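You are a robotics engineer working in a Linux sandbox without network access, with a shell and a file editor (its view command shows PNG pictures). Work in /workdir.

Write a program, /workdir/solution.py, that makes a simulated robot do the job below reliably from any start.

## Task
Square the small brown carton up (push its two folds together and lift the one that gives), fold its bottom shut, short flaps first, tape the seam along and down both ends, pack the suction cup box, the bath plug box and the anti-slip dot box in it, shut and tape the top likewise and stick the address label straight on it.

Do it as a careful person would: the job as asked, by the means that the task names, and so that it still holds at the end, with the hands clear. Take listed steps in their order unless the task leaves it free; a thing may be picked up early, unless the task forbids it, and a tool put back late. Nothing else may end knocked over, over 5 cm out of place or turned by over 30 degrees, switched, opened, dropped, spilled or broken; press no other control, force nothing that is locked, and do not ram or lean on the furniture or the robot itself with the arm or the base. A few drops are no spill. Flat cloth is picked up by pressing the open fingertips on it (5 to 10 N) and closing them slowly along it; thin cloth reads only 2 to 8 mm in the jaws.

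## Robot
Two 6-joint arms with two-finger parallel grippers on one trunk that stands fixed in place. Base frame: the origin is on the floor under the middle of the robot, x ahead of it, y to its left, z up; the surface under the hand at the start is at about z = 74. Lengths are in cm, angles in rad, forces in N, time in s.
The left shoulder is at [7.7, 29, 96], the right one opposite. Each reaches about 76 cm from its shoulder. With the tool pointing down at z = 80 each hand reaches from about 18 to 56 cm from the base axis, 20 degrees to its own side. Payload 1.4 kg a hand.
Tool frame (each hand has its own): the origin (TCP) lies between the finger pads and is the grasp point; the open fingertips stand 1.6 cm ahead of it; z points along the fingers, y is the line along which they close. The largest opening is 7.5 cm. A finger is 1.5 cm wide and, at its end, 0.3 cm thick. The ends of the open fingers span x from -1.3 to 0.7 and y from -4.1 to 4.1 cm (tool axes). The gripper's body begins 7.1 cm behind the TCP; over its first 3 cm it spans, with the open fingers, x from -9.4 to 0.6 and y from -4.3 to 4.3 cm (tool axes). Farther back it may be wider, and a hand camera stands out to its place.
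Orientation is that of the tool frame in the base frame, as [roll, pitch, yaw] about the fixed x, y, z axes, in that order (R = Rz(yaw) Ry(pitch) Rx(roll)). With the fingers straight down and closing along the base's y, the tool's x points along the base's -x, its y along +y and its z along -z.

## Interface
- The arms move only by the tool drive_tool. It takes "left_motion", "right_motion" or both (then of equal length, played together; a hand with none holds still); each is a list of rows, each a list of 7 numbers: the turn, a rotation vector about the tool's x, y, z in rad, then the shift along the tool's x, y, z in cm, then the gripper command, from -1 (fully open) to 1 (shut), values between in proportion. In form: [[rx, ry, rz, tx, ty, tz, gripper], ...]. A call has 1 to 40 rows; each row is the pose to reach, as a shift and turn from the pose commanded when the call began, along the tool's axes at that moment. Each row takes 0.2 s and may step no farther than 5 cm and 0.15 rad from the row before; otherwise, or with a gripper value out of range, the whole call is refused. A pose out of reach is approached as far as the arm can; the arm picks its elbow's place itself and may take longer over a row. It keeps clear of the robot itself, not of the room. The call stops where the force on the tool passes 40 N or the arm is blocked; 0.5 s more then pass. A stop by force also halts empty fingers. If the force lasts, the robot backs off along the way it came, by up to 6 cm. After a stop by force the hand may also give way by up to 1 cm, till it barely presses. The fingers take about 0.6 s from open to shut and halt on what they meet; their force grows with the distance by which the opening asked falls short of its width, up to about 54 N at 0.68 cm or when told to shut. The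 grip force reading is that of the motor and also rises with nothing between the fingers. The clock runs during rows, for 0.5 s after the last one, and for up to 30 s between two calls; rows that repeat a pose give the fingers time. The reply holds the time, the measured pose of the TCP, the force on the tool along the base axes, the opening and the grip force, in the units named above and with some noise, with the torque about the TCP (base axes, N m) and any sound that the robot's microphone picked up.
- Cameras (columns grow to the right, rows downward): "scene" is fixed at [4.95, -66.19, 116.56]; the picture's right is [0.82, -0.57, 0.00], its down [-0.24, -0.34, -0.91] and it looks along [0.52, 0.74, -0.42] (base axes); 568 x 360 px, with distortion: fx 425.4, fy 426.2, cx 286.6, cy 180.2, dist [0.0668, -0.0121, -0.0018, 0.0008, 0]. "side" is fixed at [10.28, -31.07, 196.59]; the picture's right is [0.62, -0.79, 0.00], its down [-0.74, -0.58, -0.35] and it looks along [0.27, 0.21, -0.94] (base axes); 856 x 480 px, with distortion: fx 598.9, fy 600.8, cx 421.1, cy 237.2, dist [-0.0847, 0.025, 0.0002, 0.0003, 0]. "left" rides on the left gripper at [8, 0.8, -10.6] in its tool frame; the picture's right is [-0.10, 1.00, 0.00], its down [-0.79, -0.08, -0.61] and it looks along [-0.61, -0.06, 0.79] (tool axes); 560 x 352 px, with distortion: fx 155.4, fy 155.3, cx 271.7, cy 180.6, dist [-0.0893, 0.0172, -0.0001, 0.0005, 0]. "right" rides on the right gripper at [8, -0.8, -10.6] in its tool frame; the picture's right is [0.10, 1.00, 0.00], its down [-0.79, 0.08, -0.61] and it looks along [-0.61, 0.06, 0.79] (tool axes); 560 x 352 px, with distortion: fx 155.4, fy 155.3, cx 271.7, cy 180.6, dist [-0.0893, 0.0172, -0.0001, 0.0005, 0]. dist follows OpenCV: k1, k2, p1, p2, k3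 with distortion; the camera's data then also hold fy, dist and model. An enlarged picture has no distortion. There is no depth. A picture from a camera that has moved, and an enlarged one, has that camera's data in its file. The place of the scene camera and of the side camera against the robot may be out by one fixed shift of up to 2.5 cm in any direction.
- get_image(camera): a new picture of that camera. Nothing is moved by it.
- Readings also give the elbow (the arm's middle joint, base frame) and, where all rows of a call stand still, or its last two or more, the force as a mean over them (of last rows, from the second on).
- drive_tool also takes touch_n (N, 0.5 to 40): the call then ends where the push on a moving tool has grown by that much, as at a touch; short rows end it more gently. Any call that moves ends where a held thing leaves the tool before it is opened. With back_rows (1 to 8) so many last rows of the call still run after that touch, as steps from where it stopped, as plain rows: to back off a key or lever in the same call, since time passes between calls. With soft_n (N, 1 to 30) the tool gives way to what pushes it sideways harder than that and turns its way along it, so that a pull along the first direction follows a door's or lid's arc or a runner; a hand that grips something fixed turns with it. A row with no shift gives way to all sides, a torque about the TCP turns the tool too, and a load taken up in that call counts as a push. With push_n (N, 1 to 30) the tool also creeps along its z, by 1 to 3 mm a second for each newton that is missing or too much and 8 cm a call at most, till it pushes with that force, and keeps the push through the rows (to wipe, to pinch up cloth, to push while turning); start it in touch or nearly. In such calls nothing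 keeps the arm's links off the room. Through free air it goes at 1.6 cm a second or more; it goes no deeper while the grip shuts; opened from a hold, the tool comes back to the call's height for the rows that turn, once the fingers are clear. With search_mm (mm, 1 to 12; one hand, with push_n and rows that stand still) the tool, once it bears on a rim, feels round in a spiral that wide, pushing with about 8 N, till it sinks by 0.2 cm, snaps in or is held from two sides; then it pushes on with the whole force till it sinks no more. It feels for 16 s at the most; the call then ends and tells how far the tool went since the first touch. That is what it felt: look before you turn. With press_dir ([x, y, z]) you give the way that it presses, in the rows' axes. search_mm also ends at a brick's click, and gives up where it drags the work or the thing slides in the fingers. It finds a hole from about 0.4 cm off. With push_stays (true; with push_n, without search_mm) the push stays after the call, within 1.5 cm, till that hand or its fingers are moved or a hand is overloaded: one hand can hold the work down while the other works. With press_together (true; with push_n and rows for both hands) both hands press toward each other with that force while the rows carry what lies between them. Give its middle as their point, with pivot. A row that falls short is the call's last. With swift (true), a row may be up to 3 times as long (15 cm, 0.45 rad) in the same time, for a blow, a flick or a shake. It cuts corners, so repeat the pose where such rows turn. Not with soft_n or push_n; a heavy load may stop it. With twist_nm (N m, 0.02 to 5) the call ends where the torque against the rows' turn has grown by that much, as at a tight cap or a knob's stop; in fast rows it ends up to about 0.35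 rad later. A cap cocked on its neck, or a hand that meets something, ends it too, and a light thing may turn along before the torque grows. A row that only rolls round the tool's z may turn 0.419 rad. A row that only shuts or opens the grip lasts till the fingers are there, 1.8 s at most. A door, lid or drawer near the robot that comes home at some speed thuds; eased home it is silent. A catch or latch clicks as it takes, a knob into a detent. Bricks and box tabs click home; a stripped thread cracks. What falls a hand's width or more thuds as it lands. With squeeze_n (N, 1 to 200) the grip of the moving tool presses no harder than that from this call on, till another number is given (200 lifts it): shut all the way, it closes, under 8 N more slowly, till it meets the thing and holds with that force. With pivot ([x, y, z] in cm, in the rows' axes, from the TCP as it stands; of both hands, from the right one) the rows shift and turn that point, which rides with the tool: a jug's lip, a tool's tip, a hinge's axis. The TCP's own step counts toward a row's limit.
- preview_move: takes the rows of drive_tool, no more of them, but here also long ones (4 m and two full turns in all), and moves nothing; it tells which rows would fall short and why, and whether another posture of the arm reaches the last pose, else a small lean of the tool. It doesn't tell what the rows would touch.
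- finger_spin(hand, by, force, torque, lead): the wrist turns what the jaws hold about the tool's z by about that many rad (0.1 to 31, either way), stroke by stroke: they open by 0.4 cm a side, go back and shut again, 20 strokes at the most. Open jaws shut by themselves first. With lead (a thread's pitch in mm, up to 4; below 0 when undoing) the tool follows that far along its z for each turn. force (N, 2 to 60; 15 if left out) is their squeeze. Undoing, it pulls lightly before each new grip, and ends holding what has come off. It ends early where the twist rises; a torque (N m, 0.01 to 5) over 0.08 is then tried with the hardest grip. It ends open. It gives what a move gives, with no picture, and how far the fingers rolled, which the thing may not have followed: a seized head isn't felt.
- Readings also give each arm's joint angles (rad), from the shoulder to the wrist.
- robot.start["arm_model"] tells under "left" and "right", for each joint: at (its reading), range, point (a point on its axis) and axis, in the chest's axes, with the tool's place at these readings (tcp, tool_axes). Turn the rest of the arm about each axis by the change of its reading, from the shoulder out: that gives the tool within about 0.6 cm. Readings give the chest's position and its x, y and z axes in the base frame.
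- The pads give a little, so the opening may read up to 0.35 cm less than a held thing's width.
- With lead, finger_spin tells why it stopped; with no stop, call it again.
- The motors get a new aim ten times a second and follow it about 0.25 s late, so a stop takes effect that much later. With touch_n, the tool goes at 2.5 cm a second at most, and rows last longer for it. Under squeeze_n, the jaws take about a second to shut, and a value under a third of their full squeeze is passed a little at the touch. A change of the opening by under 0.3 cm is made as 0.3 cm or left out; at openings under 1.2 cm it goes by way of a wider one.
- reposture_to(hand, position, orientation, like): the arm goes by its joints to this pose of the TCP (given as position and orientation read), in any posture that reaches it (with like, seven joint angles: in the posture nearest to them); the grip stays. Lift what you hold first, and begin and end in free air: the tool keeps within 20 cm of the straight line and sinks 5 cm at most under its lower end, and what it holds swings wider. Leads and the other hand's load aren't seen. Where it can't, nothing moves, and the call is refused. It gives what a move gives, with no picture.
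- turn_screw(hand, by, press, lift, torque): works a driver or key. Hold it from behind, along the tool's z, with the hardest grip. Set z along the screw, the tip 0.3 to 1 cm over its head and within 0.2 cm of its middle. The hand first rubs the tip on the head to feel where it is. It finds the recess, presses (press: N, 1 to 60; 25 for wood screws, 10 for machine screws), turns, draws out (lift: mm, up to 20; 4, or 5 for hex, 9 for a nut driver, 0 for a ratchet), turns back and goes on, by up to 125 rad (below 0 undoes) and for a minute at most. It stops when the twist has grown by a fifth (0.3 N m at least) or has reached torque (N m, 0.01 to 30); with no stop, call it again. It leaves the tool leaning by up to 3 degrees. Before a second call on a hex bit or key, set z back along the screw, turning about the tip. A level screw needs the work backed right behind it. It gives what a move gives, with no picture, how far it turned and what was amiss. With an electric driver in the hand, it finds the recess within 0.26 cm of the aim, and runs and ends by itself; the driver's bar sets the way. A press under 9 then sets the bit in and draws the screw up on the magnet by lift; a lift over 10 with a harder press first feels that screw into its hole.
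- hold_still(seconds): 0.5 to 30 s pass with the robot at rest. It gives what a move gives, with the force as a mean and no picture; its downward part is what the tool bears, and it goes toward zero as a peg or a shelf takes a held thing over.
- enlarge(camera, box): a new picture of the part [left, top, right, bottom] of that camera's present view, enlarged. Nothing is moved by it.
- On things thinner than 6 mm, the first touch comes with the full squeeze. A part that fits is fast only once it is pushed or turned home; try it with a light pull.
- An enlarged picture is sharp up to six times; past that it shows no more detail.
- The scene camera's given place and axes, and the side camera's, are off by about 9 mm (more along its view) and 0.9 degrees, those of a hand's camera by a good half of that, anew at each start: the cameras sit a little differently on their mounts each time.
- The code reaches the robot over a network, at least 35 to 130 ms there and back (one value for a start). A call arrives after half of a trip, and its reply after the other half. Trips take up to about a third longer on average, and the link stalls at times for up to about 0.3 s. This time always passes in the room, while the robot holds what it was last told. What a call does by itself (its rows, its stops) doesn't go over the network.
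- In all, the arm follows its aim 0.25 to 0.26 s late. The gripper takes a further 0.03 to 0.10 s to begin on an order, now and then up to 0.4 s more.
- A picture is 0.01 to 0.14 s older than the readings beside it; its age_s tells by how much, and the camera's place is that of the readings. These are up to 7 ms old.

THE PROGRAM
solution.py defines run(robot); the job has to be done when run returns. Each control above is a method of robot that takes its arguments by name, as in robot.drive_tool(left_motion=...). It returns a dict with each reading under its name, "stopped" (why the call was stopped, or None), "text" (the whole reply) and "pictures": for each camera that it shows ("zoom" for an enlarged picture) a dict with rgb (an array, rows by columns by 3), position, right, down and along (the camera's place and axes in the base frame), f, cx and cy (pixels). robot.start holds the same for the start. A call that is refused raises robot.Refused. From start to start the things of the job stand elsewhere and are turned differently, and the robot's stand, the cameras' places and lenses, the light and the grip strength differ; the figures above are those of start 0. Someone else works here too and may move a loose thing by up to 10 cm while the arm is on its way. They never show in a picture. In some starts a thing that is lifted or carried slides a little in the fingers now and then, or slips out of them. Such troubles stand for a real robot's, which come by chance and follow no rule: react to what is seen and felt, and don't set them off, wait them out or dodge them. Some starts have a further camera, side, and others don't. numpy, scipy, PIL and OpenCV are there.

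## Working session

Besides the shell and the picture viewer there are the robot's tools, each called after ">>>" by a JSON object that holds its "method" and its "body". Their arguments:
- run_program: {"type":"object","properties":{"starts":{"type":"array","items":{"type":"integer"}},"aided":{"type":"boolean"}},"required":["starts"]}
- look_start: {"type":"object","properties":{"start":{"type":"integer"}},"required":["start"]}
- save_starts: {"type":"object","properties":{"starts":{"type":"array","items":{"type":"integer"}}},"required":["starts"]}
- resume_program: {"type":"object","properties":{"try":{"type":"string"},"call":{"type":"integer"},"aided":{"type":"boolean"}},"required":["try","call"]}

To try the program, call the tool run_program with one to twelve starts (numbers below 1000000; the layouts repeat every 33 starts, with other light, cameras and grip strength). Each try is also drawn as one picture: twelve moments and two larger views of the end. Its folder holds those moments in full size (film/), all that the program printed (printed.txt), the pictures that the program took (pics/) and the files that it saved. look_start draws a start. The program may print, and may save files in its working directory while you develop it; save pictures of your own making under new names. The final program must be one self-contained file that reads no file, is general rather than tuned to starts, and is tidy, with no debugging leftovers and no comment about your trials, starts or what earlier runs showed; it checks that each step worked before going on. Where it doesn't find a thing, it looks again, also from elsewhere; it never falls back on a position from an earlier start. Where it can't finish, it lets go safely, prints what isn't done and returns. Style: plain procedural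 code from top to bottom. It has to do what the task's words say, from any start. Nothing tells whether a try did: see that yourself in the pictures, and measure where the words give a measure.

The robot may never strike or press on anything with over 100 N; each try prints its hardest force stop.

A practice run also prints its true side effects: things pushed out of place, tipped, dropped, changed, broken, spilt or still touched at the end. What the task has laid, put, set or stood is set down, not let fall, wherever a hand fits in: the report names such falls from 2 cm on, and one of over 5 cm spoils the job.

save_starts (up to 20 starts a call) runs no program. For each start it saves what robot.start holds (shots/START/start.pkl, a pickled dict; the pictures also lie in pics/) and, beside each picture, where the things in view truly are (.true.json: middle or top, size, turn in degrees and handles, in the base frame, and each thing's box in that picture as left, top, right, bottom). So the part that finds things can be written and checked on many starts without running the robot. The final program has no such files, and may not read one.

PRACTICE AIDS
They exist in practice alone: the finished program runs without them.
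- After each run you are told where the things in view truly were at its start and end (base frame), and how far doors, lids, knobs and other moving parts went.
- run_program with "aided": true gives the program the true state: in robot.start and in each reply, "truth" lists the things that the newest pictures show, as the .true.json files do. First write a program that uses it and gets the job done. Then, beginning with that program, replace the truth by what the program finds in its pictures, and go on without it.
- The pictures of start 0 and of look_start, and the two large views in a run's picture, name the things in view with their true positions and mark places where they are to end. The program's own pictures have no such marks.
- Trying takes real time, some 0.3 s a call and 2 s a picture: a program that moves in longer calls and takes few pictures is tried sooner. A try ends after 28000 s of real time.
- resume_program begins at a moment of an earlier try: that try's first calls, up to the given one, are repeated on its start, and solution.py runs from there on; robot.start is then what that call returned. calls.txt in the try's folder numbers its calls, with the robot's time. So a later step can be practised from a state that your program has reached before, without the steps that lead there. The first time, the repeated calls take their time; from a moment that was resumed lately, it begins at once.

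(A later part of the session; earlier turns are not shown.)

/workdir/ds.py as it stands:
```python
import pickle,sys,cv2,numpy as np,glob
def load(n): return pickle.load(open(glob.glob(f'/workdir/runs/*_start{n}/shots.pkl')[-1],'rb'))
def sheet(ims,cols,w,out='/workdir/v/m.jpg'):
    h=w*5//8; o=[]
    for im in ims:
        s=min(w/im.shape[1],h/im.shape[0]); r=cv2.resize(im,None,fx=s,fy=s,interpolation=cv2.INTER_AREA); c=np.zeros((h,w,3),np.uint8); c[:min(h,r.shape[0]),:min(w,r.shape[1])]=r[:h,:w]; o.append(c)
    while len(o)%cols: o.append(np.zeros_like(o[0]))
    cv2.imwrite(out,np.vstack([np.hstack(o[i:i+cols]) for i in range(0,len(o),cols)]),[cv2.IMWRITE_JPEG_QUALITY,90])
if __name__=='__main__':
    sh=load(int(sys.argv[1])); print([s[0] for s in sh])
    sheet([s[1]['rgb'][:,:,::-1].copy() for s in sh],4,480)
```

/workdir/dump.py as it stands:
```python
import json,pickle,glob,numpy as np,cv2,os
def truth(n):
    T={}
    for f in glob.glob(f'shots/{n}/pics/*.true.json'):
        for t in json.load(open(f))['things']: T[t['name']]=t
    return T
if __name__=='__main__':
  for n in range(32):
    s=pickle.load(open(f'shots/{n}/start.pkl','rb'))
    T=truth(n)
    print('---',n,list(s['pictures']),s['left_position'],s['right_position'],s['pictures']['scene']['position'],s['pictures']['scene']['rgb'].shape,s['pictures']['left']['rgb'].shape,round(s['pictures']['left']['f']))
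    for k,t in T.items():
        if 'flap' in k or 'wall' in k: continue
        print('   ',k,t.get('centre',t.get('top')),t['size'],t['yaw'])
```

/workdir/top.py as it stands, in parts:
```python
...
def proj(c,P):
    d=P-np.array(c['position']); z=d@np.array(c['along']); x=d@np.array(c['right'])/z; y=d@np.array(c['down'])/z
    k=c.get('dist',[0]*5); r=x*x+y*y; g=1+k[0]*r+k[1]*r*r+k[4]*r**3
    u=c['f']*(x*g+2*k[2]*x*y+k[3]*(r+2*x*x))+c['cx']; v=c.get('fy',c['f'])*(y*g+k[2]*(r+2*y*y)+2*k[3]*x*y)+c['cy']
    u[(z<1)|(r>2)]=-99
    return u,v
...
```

View /workdir/v/m.jpg

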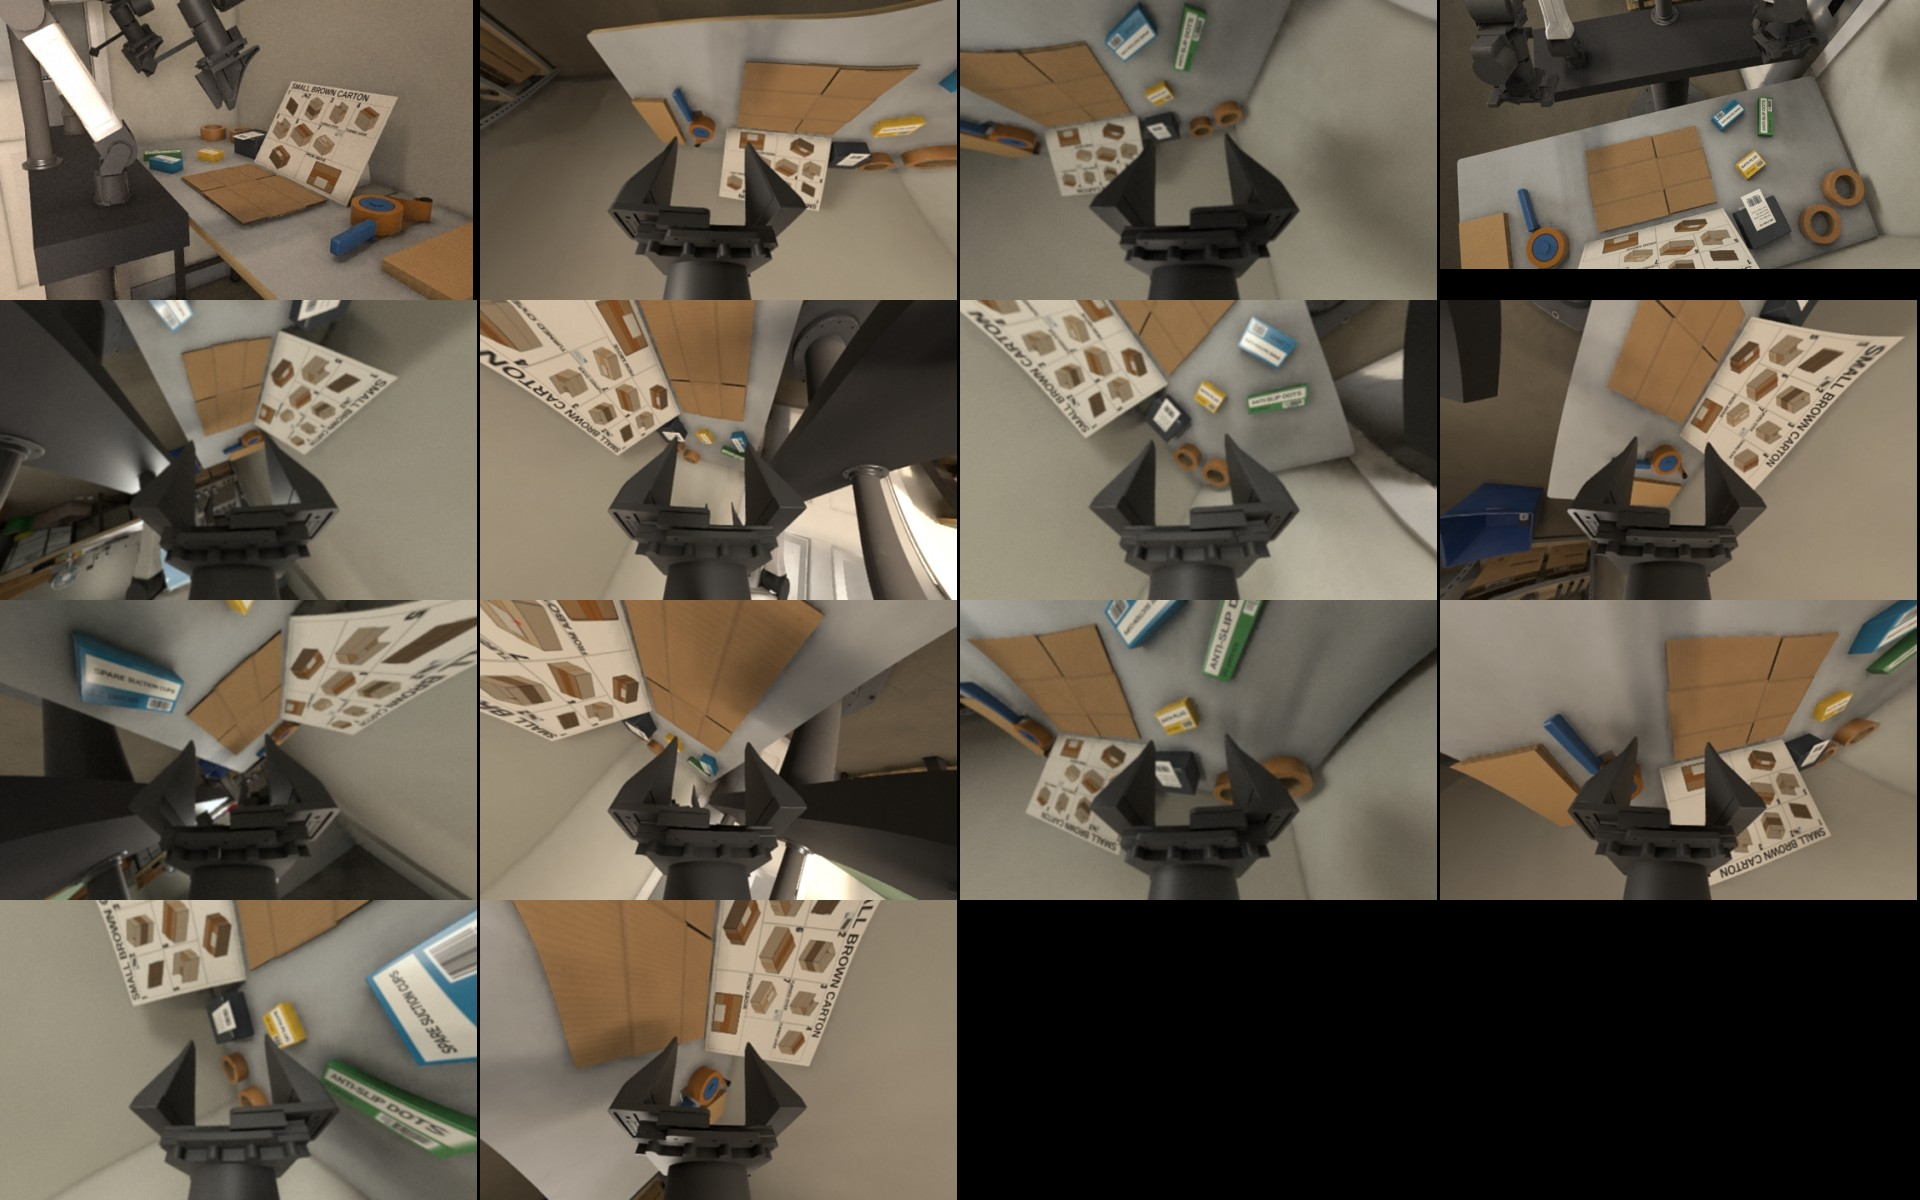

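```bash
cd /workdir && python3 - <<'E'
from dump import truth
import pickle,numpy as np
T=truth(0)
for k,t in T.items():
    if 'flap' not in k: print(k,{a:b for a,b in t.items() if a not in('box','name')})
def g(T,k):
    for n,t in T.items():
        if n.endswith(k):
            c=t.get('centre',t.get('top')); return '%3.0f,%3.0f,%4.0f'%(c[0],c[1],t['yaw'])
    return '      ?     '
print('n  inside | gun | leaflet | label | blue | yellow | green')
for n in range(32):
    T=truth(n); s=pickle.load(open(f'shots/{n}/start.pkl','rb'))
    print('%2d'%n,'|'.join(g(T,k) for k in('inside','gun','leaflet','address label','cup box','plug box','dot box')),'S' if 'side' in s['pictures'] else ' ',np.round(s['pictures']['scene']['position']).astype(int))
E
```

```text
suction cup box {'centre': [30.2, 14.2, 75.8], 'size': [10.0, 5.2, 3.6], 'yaw': -61.0, 'tilt': 0, 'foot_top_z': [74.0, 77.6]}
small brown carton inside {'top': [39.8, -7.0, 81.8], 'size': [20.8, 13.8], 'yaw': -87.0}
bath plug box {'centre': [47.3, 17.1, 75.5], 'size': [7.5, 5.5, 3.0], 'yaw': 116.0, 'tilt': 0, 'foot_top_z': [74.0, 77.0]}
anti-slip dot box {'centre': [32.8, 26.1, 75.3], 'size': [13.0, 4.5, 2.6], 'yaw': 164.0, 'tilt': 0, 'foot_top_z': [74.0, 76.6]}
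address label {'centre': [60.8, 14.3, 81.5], 'size': [6.0, 10.0, 0.0], 'yaw': -78.0, 'tilt': 0, 'foot_top_z': [81.4, 81.6]}
small brown carton left wall {'centre': [44.1, -3.3, 74.8], 'moves': 'turns', 'axis': [-1.0, -0.05, 0.0], 'pivot': [44.4, -10.8, 74.9], 'now': 2.0, 'shut_open': [90.0, 0.0]}
small brown carton back wall {'centre': [44.9, -21.8, 75.1], 'moves': 'turns', 'axis': [-1.0, -0.05, 0.0], 'pivot': [45.5, -32.8, 74.9], 'now': 178.0, 'shut_open': [90.0, 0.0]}
small brown carton right wall {'centre': [45.1, -25.3, 74.4], 'moves': 'turns', 'axis': [-1.0, -0.05, 0.0], 'pivot': [44.8, -17.8, 74.3], 'now': 2.0, 'shut_open': [90.0, 0.0]}
label feeder {'centre': [64.1, 15.0, 77.7], 'size': [12.0, 11.8, 7.5], 'yaw': -78.0, 'tilt': 0, 'foot_top_z': [74.0, 81.5]}
n  inside | gun | leaflet | label | blue | yellow | green
 0  40, -7, -87|      ?     |      ?     | 61, 14, -78| 30, 14, -61| 47, 17, 116| 33, 26, 164 S [  5 -66 117]
 1  40, 13, -50|      ?     |      ?     | 50, 45, -48| 37, 42, -62| 24, 46,  48| 26, 30, -86 S [ 39  -9 169]
 2  43, 15, -54|      ?     |      ?     | 44, 46, -30| 24, 34, 117| 36, 35, 142| 23, 54,  54 S [ 44 -60 107]
 3  47, -8, -91|      ?     |      ?     | 65, 13, -91| 36, 10, 148| 51, 10,  12| 38, 26, 142 S [ 10 -71 111]
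 4  43, -4, -99|      ?     |      ?     | 67, 23,-103| 38, 23,  35| 55, 30,-126| 35, 40,  34 S [ -2 -61 104]
 5  47, 23, -63|      ?     |      ?     | 44, 49, -30| 29, 26, 138| 34, 37,  14| 22, 60, -77 S [ 38 -60 107]
 6  41, -1, -83|      ?     |      ?     | 56, 22, -83| 27, 21,-141| 32, 32,   3| 45, 38, 112 S [ -4 -99 118]
 7  43,-16, -96|      ?     |      ?     | 63,  4, -96| 59, 20, 174| 53,  7, 154| 41, 26, -57 S [-36 -82 136]
 8  43, -6, -93|      ?     |      ?     | 62, 14, -93| 44, 37, 104| 33, 13,-102| 48, 17,-138 S [ -1 -62 121]
 9  48,  0,-100|      ?     |      ?     | 71, 28, -86| 45, 19,  -6| 63, 27, 174| 47, 43, -18 S [ 18   2 205]
10  45, -5, -79|      ?     |      ?     | 67, 17,-116| 48, 17, 176| 48, 35, 170| 38, 32,  71 S [  3 -65 110]
11  36,-15,-151|      ?     |      ?     | 64,-14,-137| 47,  3,-143| 57, -7, -61| 60,  9, 169 S [ -3 -84 107]
12  32,-11, -78|      ?     |      ?     | 48, 18, -77| 26, 10,-158| 40, 12,-171| 31, 30,  61 S [  13 -115  119]
13  32,-14,-102|      ?     | 67,-24, -95| 64,  6, -78| 40, 16, -29| 50,  1,-158| 50, 32, -70 S [ 65 -16 173]
14  36,-17, -86|      ?     |      ?     | 66,  3, -96| 43,  3, -48| 57,  4, 120| 56, 17, 134 S [ -13 -107  133]
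15  39, -6, -90|      ?     |      ?     | 60, 20, -99| 43, 16, -97| 39, 40,  -1| 30, 21, 120 S [ 55   4 174]
16  34,  2, -97|      ?     | 68, -5, -84| 56, 23, -72| 52, 37, -10| 33, 21,-149| 41, 47, 173 S [ 54   6 175]
17  36,-13, -87|      ?     |      ?     | 62, 10, -92| 33,  4, -97| 53,  8,-111| 36, 27, -35 S [   3 -115  111]
18  44,  1, -83|      ?     |      ?     | 59, 24, -83| 32, 25, -97| 47, 18,  29| 32, 42, 149 S [  5 -63 109]
19  37, -9, -95|      ?     |      ?     | 56, 11, -95| 40, 16,-171| 39, 35,  18| 29, 28, -85 S [ 63  17 170]
20  44,-12, -85|      ?     |      ?     | 77,  9,-112| 56, 15,  -7| 45, 24, 172| 58, 26,-179 S [  2 -71 108]
21  35, -4, -81|      ?     |      ?     | 59, 21, -90| 32, 18, -38| 33, 32,-141| 45, 36,  53 S [   3 -101  133]
22  45, -9, -94|      ?     |      ?     | 64, 12, -94| 37, 16,-104| 54,  8,-136| 52, 26, 114 S [ -2 -67 104]
23  42,  9, -32|      ?     |      ?     | 37, 40, -47| 21, 35,-174| 32, 30,-106| 12, 48,  49 S [ 89 -83 123]
24  37,-11, -86|      ?     |      ?     | 68, 10,-104| 44, 16, -19| 57,  9,  91| 54, 29,   0 S [  -2 -104  132]
25  36, -4, -99|      ?     |      ?     | 59, 16, -96| 30, 15, -75| 55, 29,  80| 34, 29,-142 S [ 59   5 171]
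26  34,-15, -96|      ?     | 65,-23, -95| 50, 18, -94| 37,  5,  44| 49, -0,   3| 40, 21,-129 S [ -2  21 199]
27  33, -8, -75|      ?     |      ?     | 56, 19,-105| 32, 17,  71| 32, 32,  20| 45, 26, -98 S [  4 -70 117]
28  42,-16, -76|      ?     |      ?     | 60,  8, -57| 39,  4, -83| 50,  9,  81| 47, 26, -51 S [ -2 -74 111]
29  31,-12,-157|      ?     | 45,-42,-131| 62,-12,-139| 42,  5,  12| 51,  0,  47| 53, 16, -87 S [  2 -77 122]
30  46,-10, -96|      ?     |      ?     | 68, 13, -55| 36,  8, -62| 50, 13,  33| 43, 26, 134 S [-14 -93 130]
31  39, -8, -95|      ?     |      ?     | 71,  5, -79| 38, 27,  68| 59, 12,  73| 47, 23, -89 S [ 58 -16 173]
```

```bash
cd /workdir && cat top.py | head -40; python3 - <<'E'
from ds import *
for n in (33,34,36,40,42,44,45,47,49,59):
    sh=load(n); T={}
    for s in sh:
        for t in s[2]: T[t['name']]=t
    print(n,len(sh),[s[0] for s in sh[:4]],sh[1][1]['rgb'].shape,round(sh[1][1]['f']),[ (k,t.get('centre'),t.get('size'),t.get('yaw')) for k,t in T.items() if 'carton' not in k and 'box' not in k and 'label' not in k])
E
```

```text
import pickle,numpy as np,cv2,sys
from dump import truth
def proj(c,P):
    d=P-np.array(c['position']); z=d@np.array(c['along']); x=d@np.array(c['right'])/z; y=d@np.array(c['down'])/z
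    k=c.get('dist',[0]*5); r=x*x+y*y; g=1+k[0]*r+k[1]*r*r+k[4]*r**3
    u=c['f']*(x*g+2*k[2]*x*y+k[3]*(r+2*x*x))+c['cx']; v=c.get('fy',c['f'])*(y*g+k[2]*(r+2*y*y)+2*k[3]*x*y)+c['cy']
    u[(z<1)|(r>2)]=-99
    return u,v
def top(c,z=76,s=2.6):
    X,Y=np.meshgrid(np.arange(100,-10,-1/s),np.arange(80,-90,-1/s),indexing='ij')
    u,v=proj(c,np.stack([X,Y,np.full_like(X,z)],-1))
    return cv2.remap(c['rgb'][:,:,::-1].copy(),u.astype('f'),v.astype('f'),cv2.INTER_LINEAR)
if __name__=='__main__':
  for part in range(2):
    ims=[]
    for n in range(part*16,part*16+16):
        s=pickle.load(open(f'shots/{n}/start.pkl','rb'))
        cams=sorted([s['pictures'][k] for k in ('scene','side') if k in s['pictures']],key=lambda c:c['along'][2])
        a=top(cams[0]); b=top(cams[-1]); a[a.sum(2)==0]=b[a.sum(2)==0]
        for y in (30,-30): cv2.circle(a,(int((80-y)*2.6),int(94*2.6)),4,(0,0,255),-1)
        cv2.putText(a,str(n),(4,20),0,.7,(0,255,255),2); ims.append(a)
    cv2.imwrite(f'v/top{part}.jpg',np.vstack([np.hstack(ims[i:i+4]) for i in range(0,16,4)]),[1,88])
33 14 ['scene', 'right', 'left', 'side'] (352, 560, 3) 155 [('door lever', [5.4, 51.3, 102.1], None, None), ('blue tape gun', [56.3, -48.0, 76.9], [30.7, 12.5, 5.8], 13.0), ('spare tape roll', [68.6, 32.4, 76.4], [11.0, 11.0, 4.8], -177.0)]
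34 14 ['scene', 'right', 'left', 'side'] (352, 560, 3) 155 []
36 14 ['scene', 'right', 'left', 'side'] (352, 560, 3) 155 [('door lever', [15.6, 51.5, 102.1], None, None), ('blue tape gun', [49.7, -50.2, 76.9], [30.7, 12.5, 5.8], 9.0)]
40 14 ['scene', 'right', 'left', 'side'] (352, 560, 3) 155 [('door lever', [17.4, 46.2, 102.1], None, None), ('blue tape gun', [42.3, -58.1, 76.9], [30.7, 12.5, 5.8], 4.0), ('leaflet', [69.2, -29.3, 87.3], [42.0, 19.3, 26.5], -96.0)]
42 14 ['scene', 'right', 'left', 'side'] (352, 560, 3) 155 [('blue tape gun', [60.1, -39.7, 76.9], [30.7, 12.5, 5.8], 2.0), ('door lever', [15.1, 57.7, 102.1], None, None)]
44 8 ['scene', 'right', 'left', 'side'] (352, 560, 3) 155 [('leaflet', [50.9, -46.9, 87.3], [42.0, 19.3, 26.5], -136.0), ('door lever', [55.4, 44.2, 102.1], None, None), ('blue tape gun', [15.6, -60.1, 76.9], [30.7, 12.5, 5.8], -46.0)]
45 14 ['scene', 'right', 'left', 'side'] (352, 560, 3) 155 [('blue tape gun', [43.4, -50.9, 76.9], [30.7, 12.5, 5.8], 12.0), ('door lever', [-1.1, 48.1, 102.1], None, None), ('spare tape roll', [63.0, 32.7, 76.4], [11.0, 11.0, 4.8], -174.0)]
47 14 ['scene', 'right', 'left', 'side'] (352, 560, 3) 155 [('door lever', [19.7, 46.3, 102.1], None, None)]
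49 14 ['scene', 'right', 'left', 'side'] (352, 560, 3) 155 [('blue tape gun', [53.6, -38.1, 76.9], [30.7, 12.5, 5.8], 0.0), ('door lever', [1.4, 57.2, 102.1], None, None)]
59 14 ['scene', 'right', 'left', 'side'] (352, 560, 3) 155 [('door lever', [12.7, 51.7, 102.1], None, None), ('blue tape gun', [37.4, -53.4, 76.9], [30.7, 12.5, 5.8], -7.0), ('leaflet', [65.3, -23.2, 87.3], [42.0, 19.3, 26.5], -95.0)]
```

```bash
cd /workdir && python3 top.py
```

```text
(no output)
```

View /workdir/v/top0.jpg

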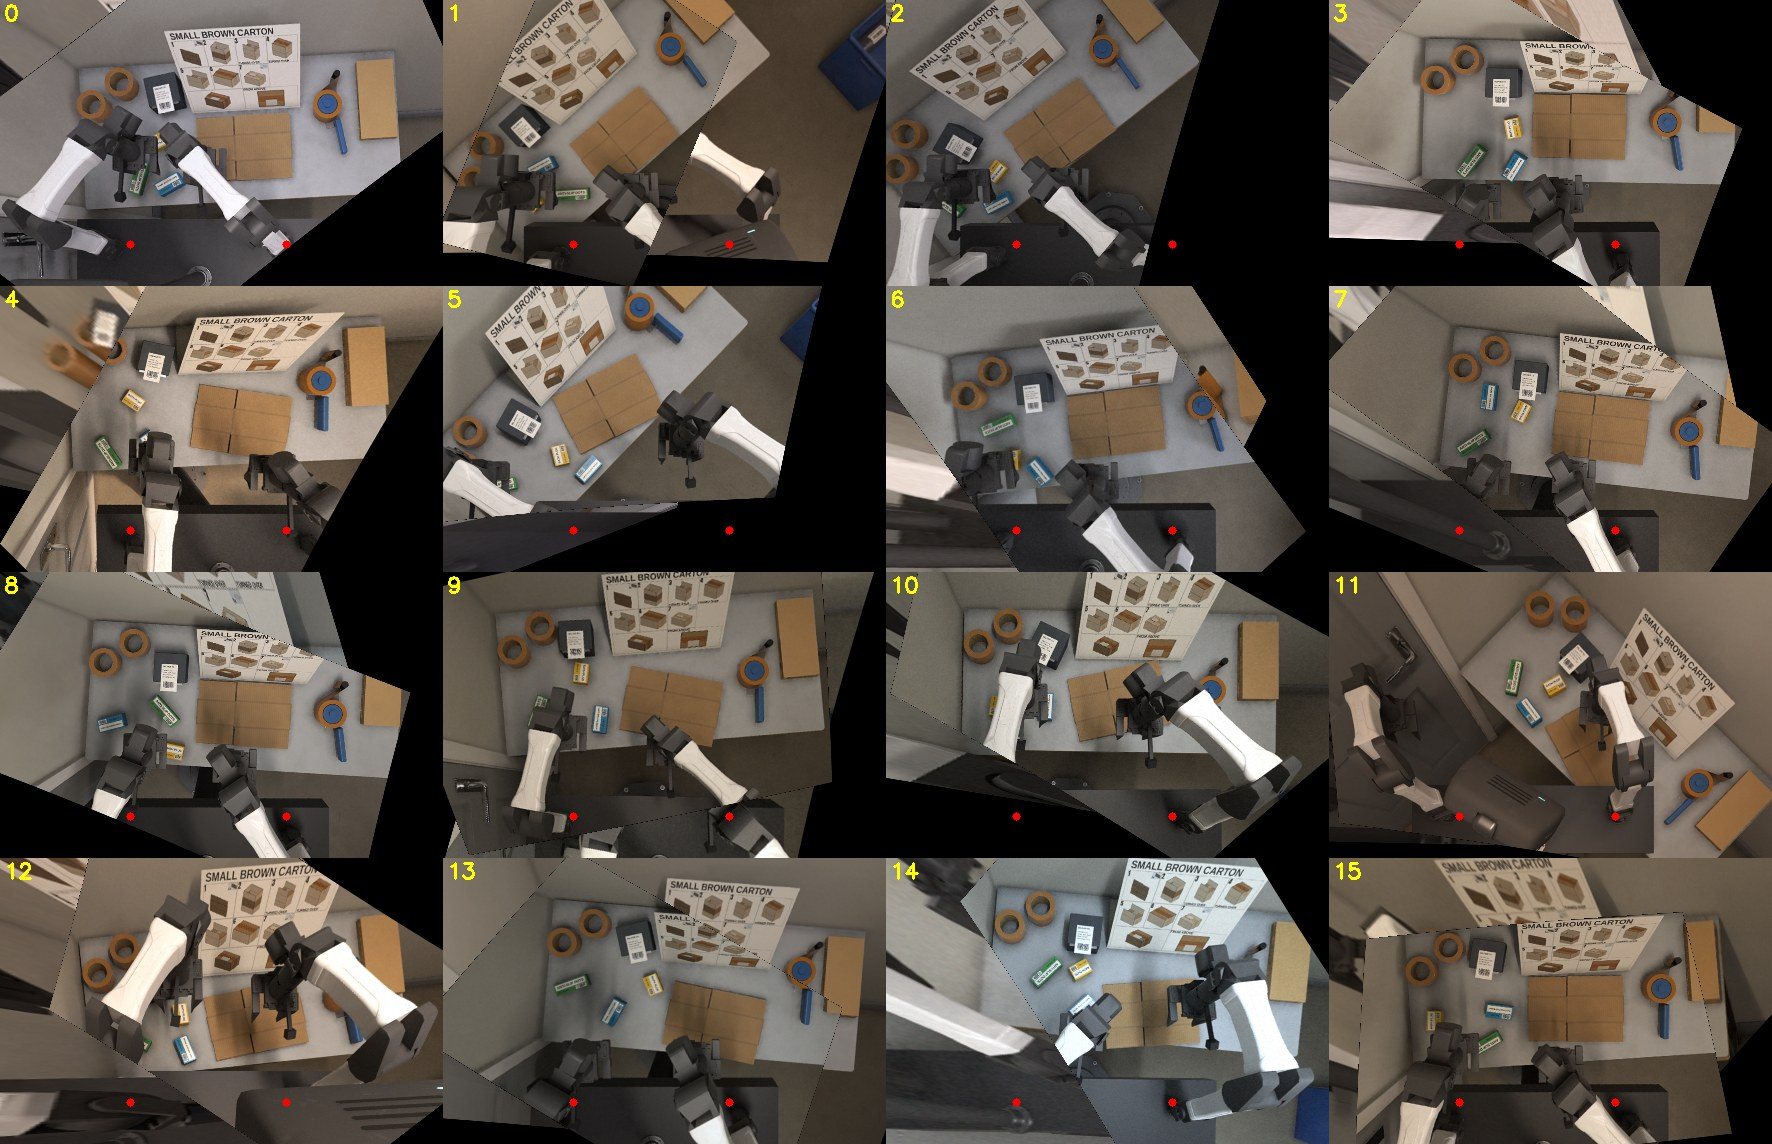

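```bash
cd /workdir && python3 - <<'E'
import pickle,numpy as np,cv2
from dump import truth
from top import proj
from ds import sheet
print({(tuple(np.round(pickle.load(open(f'shots/{n}/start.pkl','rb'))['chest position'])),truth(n)['suction cup box']['foot_top_z'][0]) for n in range(32)})
ims=[]
def zoom(n,cam,P,r):
    c=pickle.load(open(f'shots/{n}/start.pkl','rb'))['pictures'][cam]
    u,v=proj(c,np.array([P],float)); k=c['f']*r/np.linalg.norm(np.array(P)-c['position'])
    M=np.array([[k/240,0,u[0]-k],[0,k/240,v[0]-k*5/8]]); ims.append(cv2.warpAffine(c['rgb'][:,:,::-1].copy(),M,(480,300),flags=cv2.WARP_INVERSE_MAP|cv2.INTER_CUBIC))
for n,c,P in ((0,'scene',(56,-48,77)),(3,'scene',(50,-50,77)),(13,'scene',(51,-56,77)),(16,'scene',(54,-38,77))): zoom(n,c,P,20)
for n,c in ((0,'side'),(15,'scene'),(16,'side'),(2,'scene')): zoom(n,c,truth(n)['label feeder']['centre'],14)
sheet(ims,4,480)
E
```

```text
{((np.float64(0.0), np.float64(-0.0), np.float64(96.0)), 74.0)}
```

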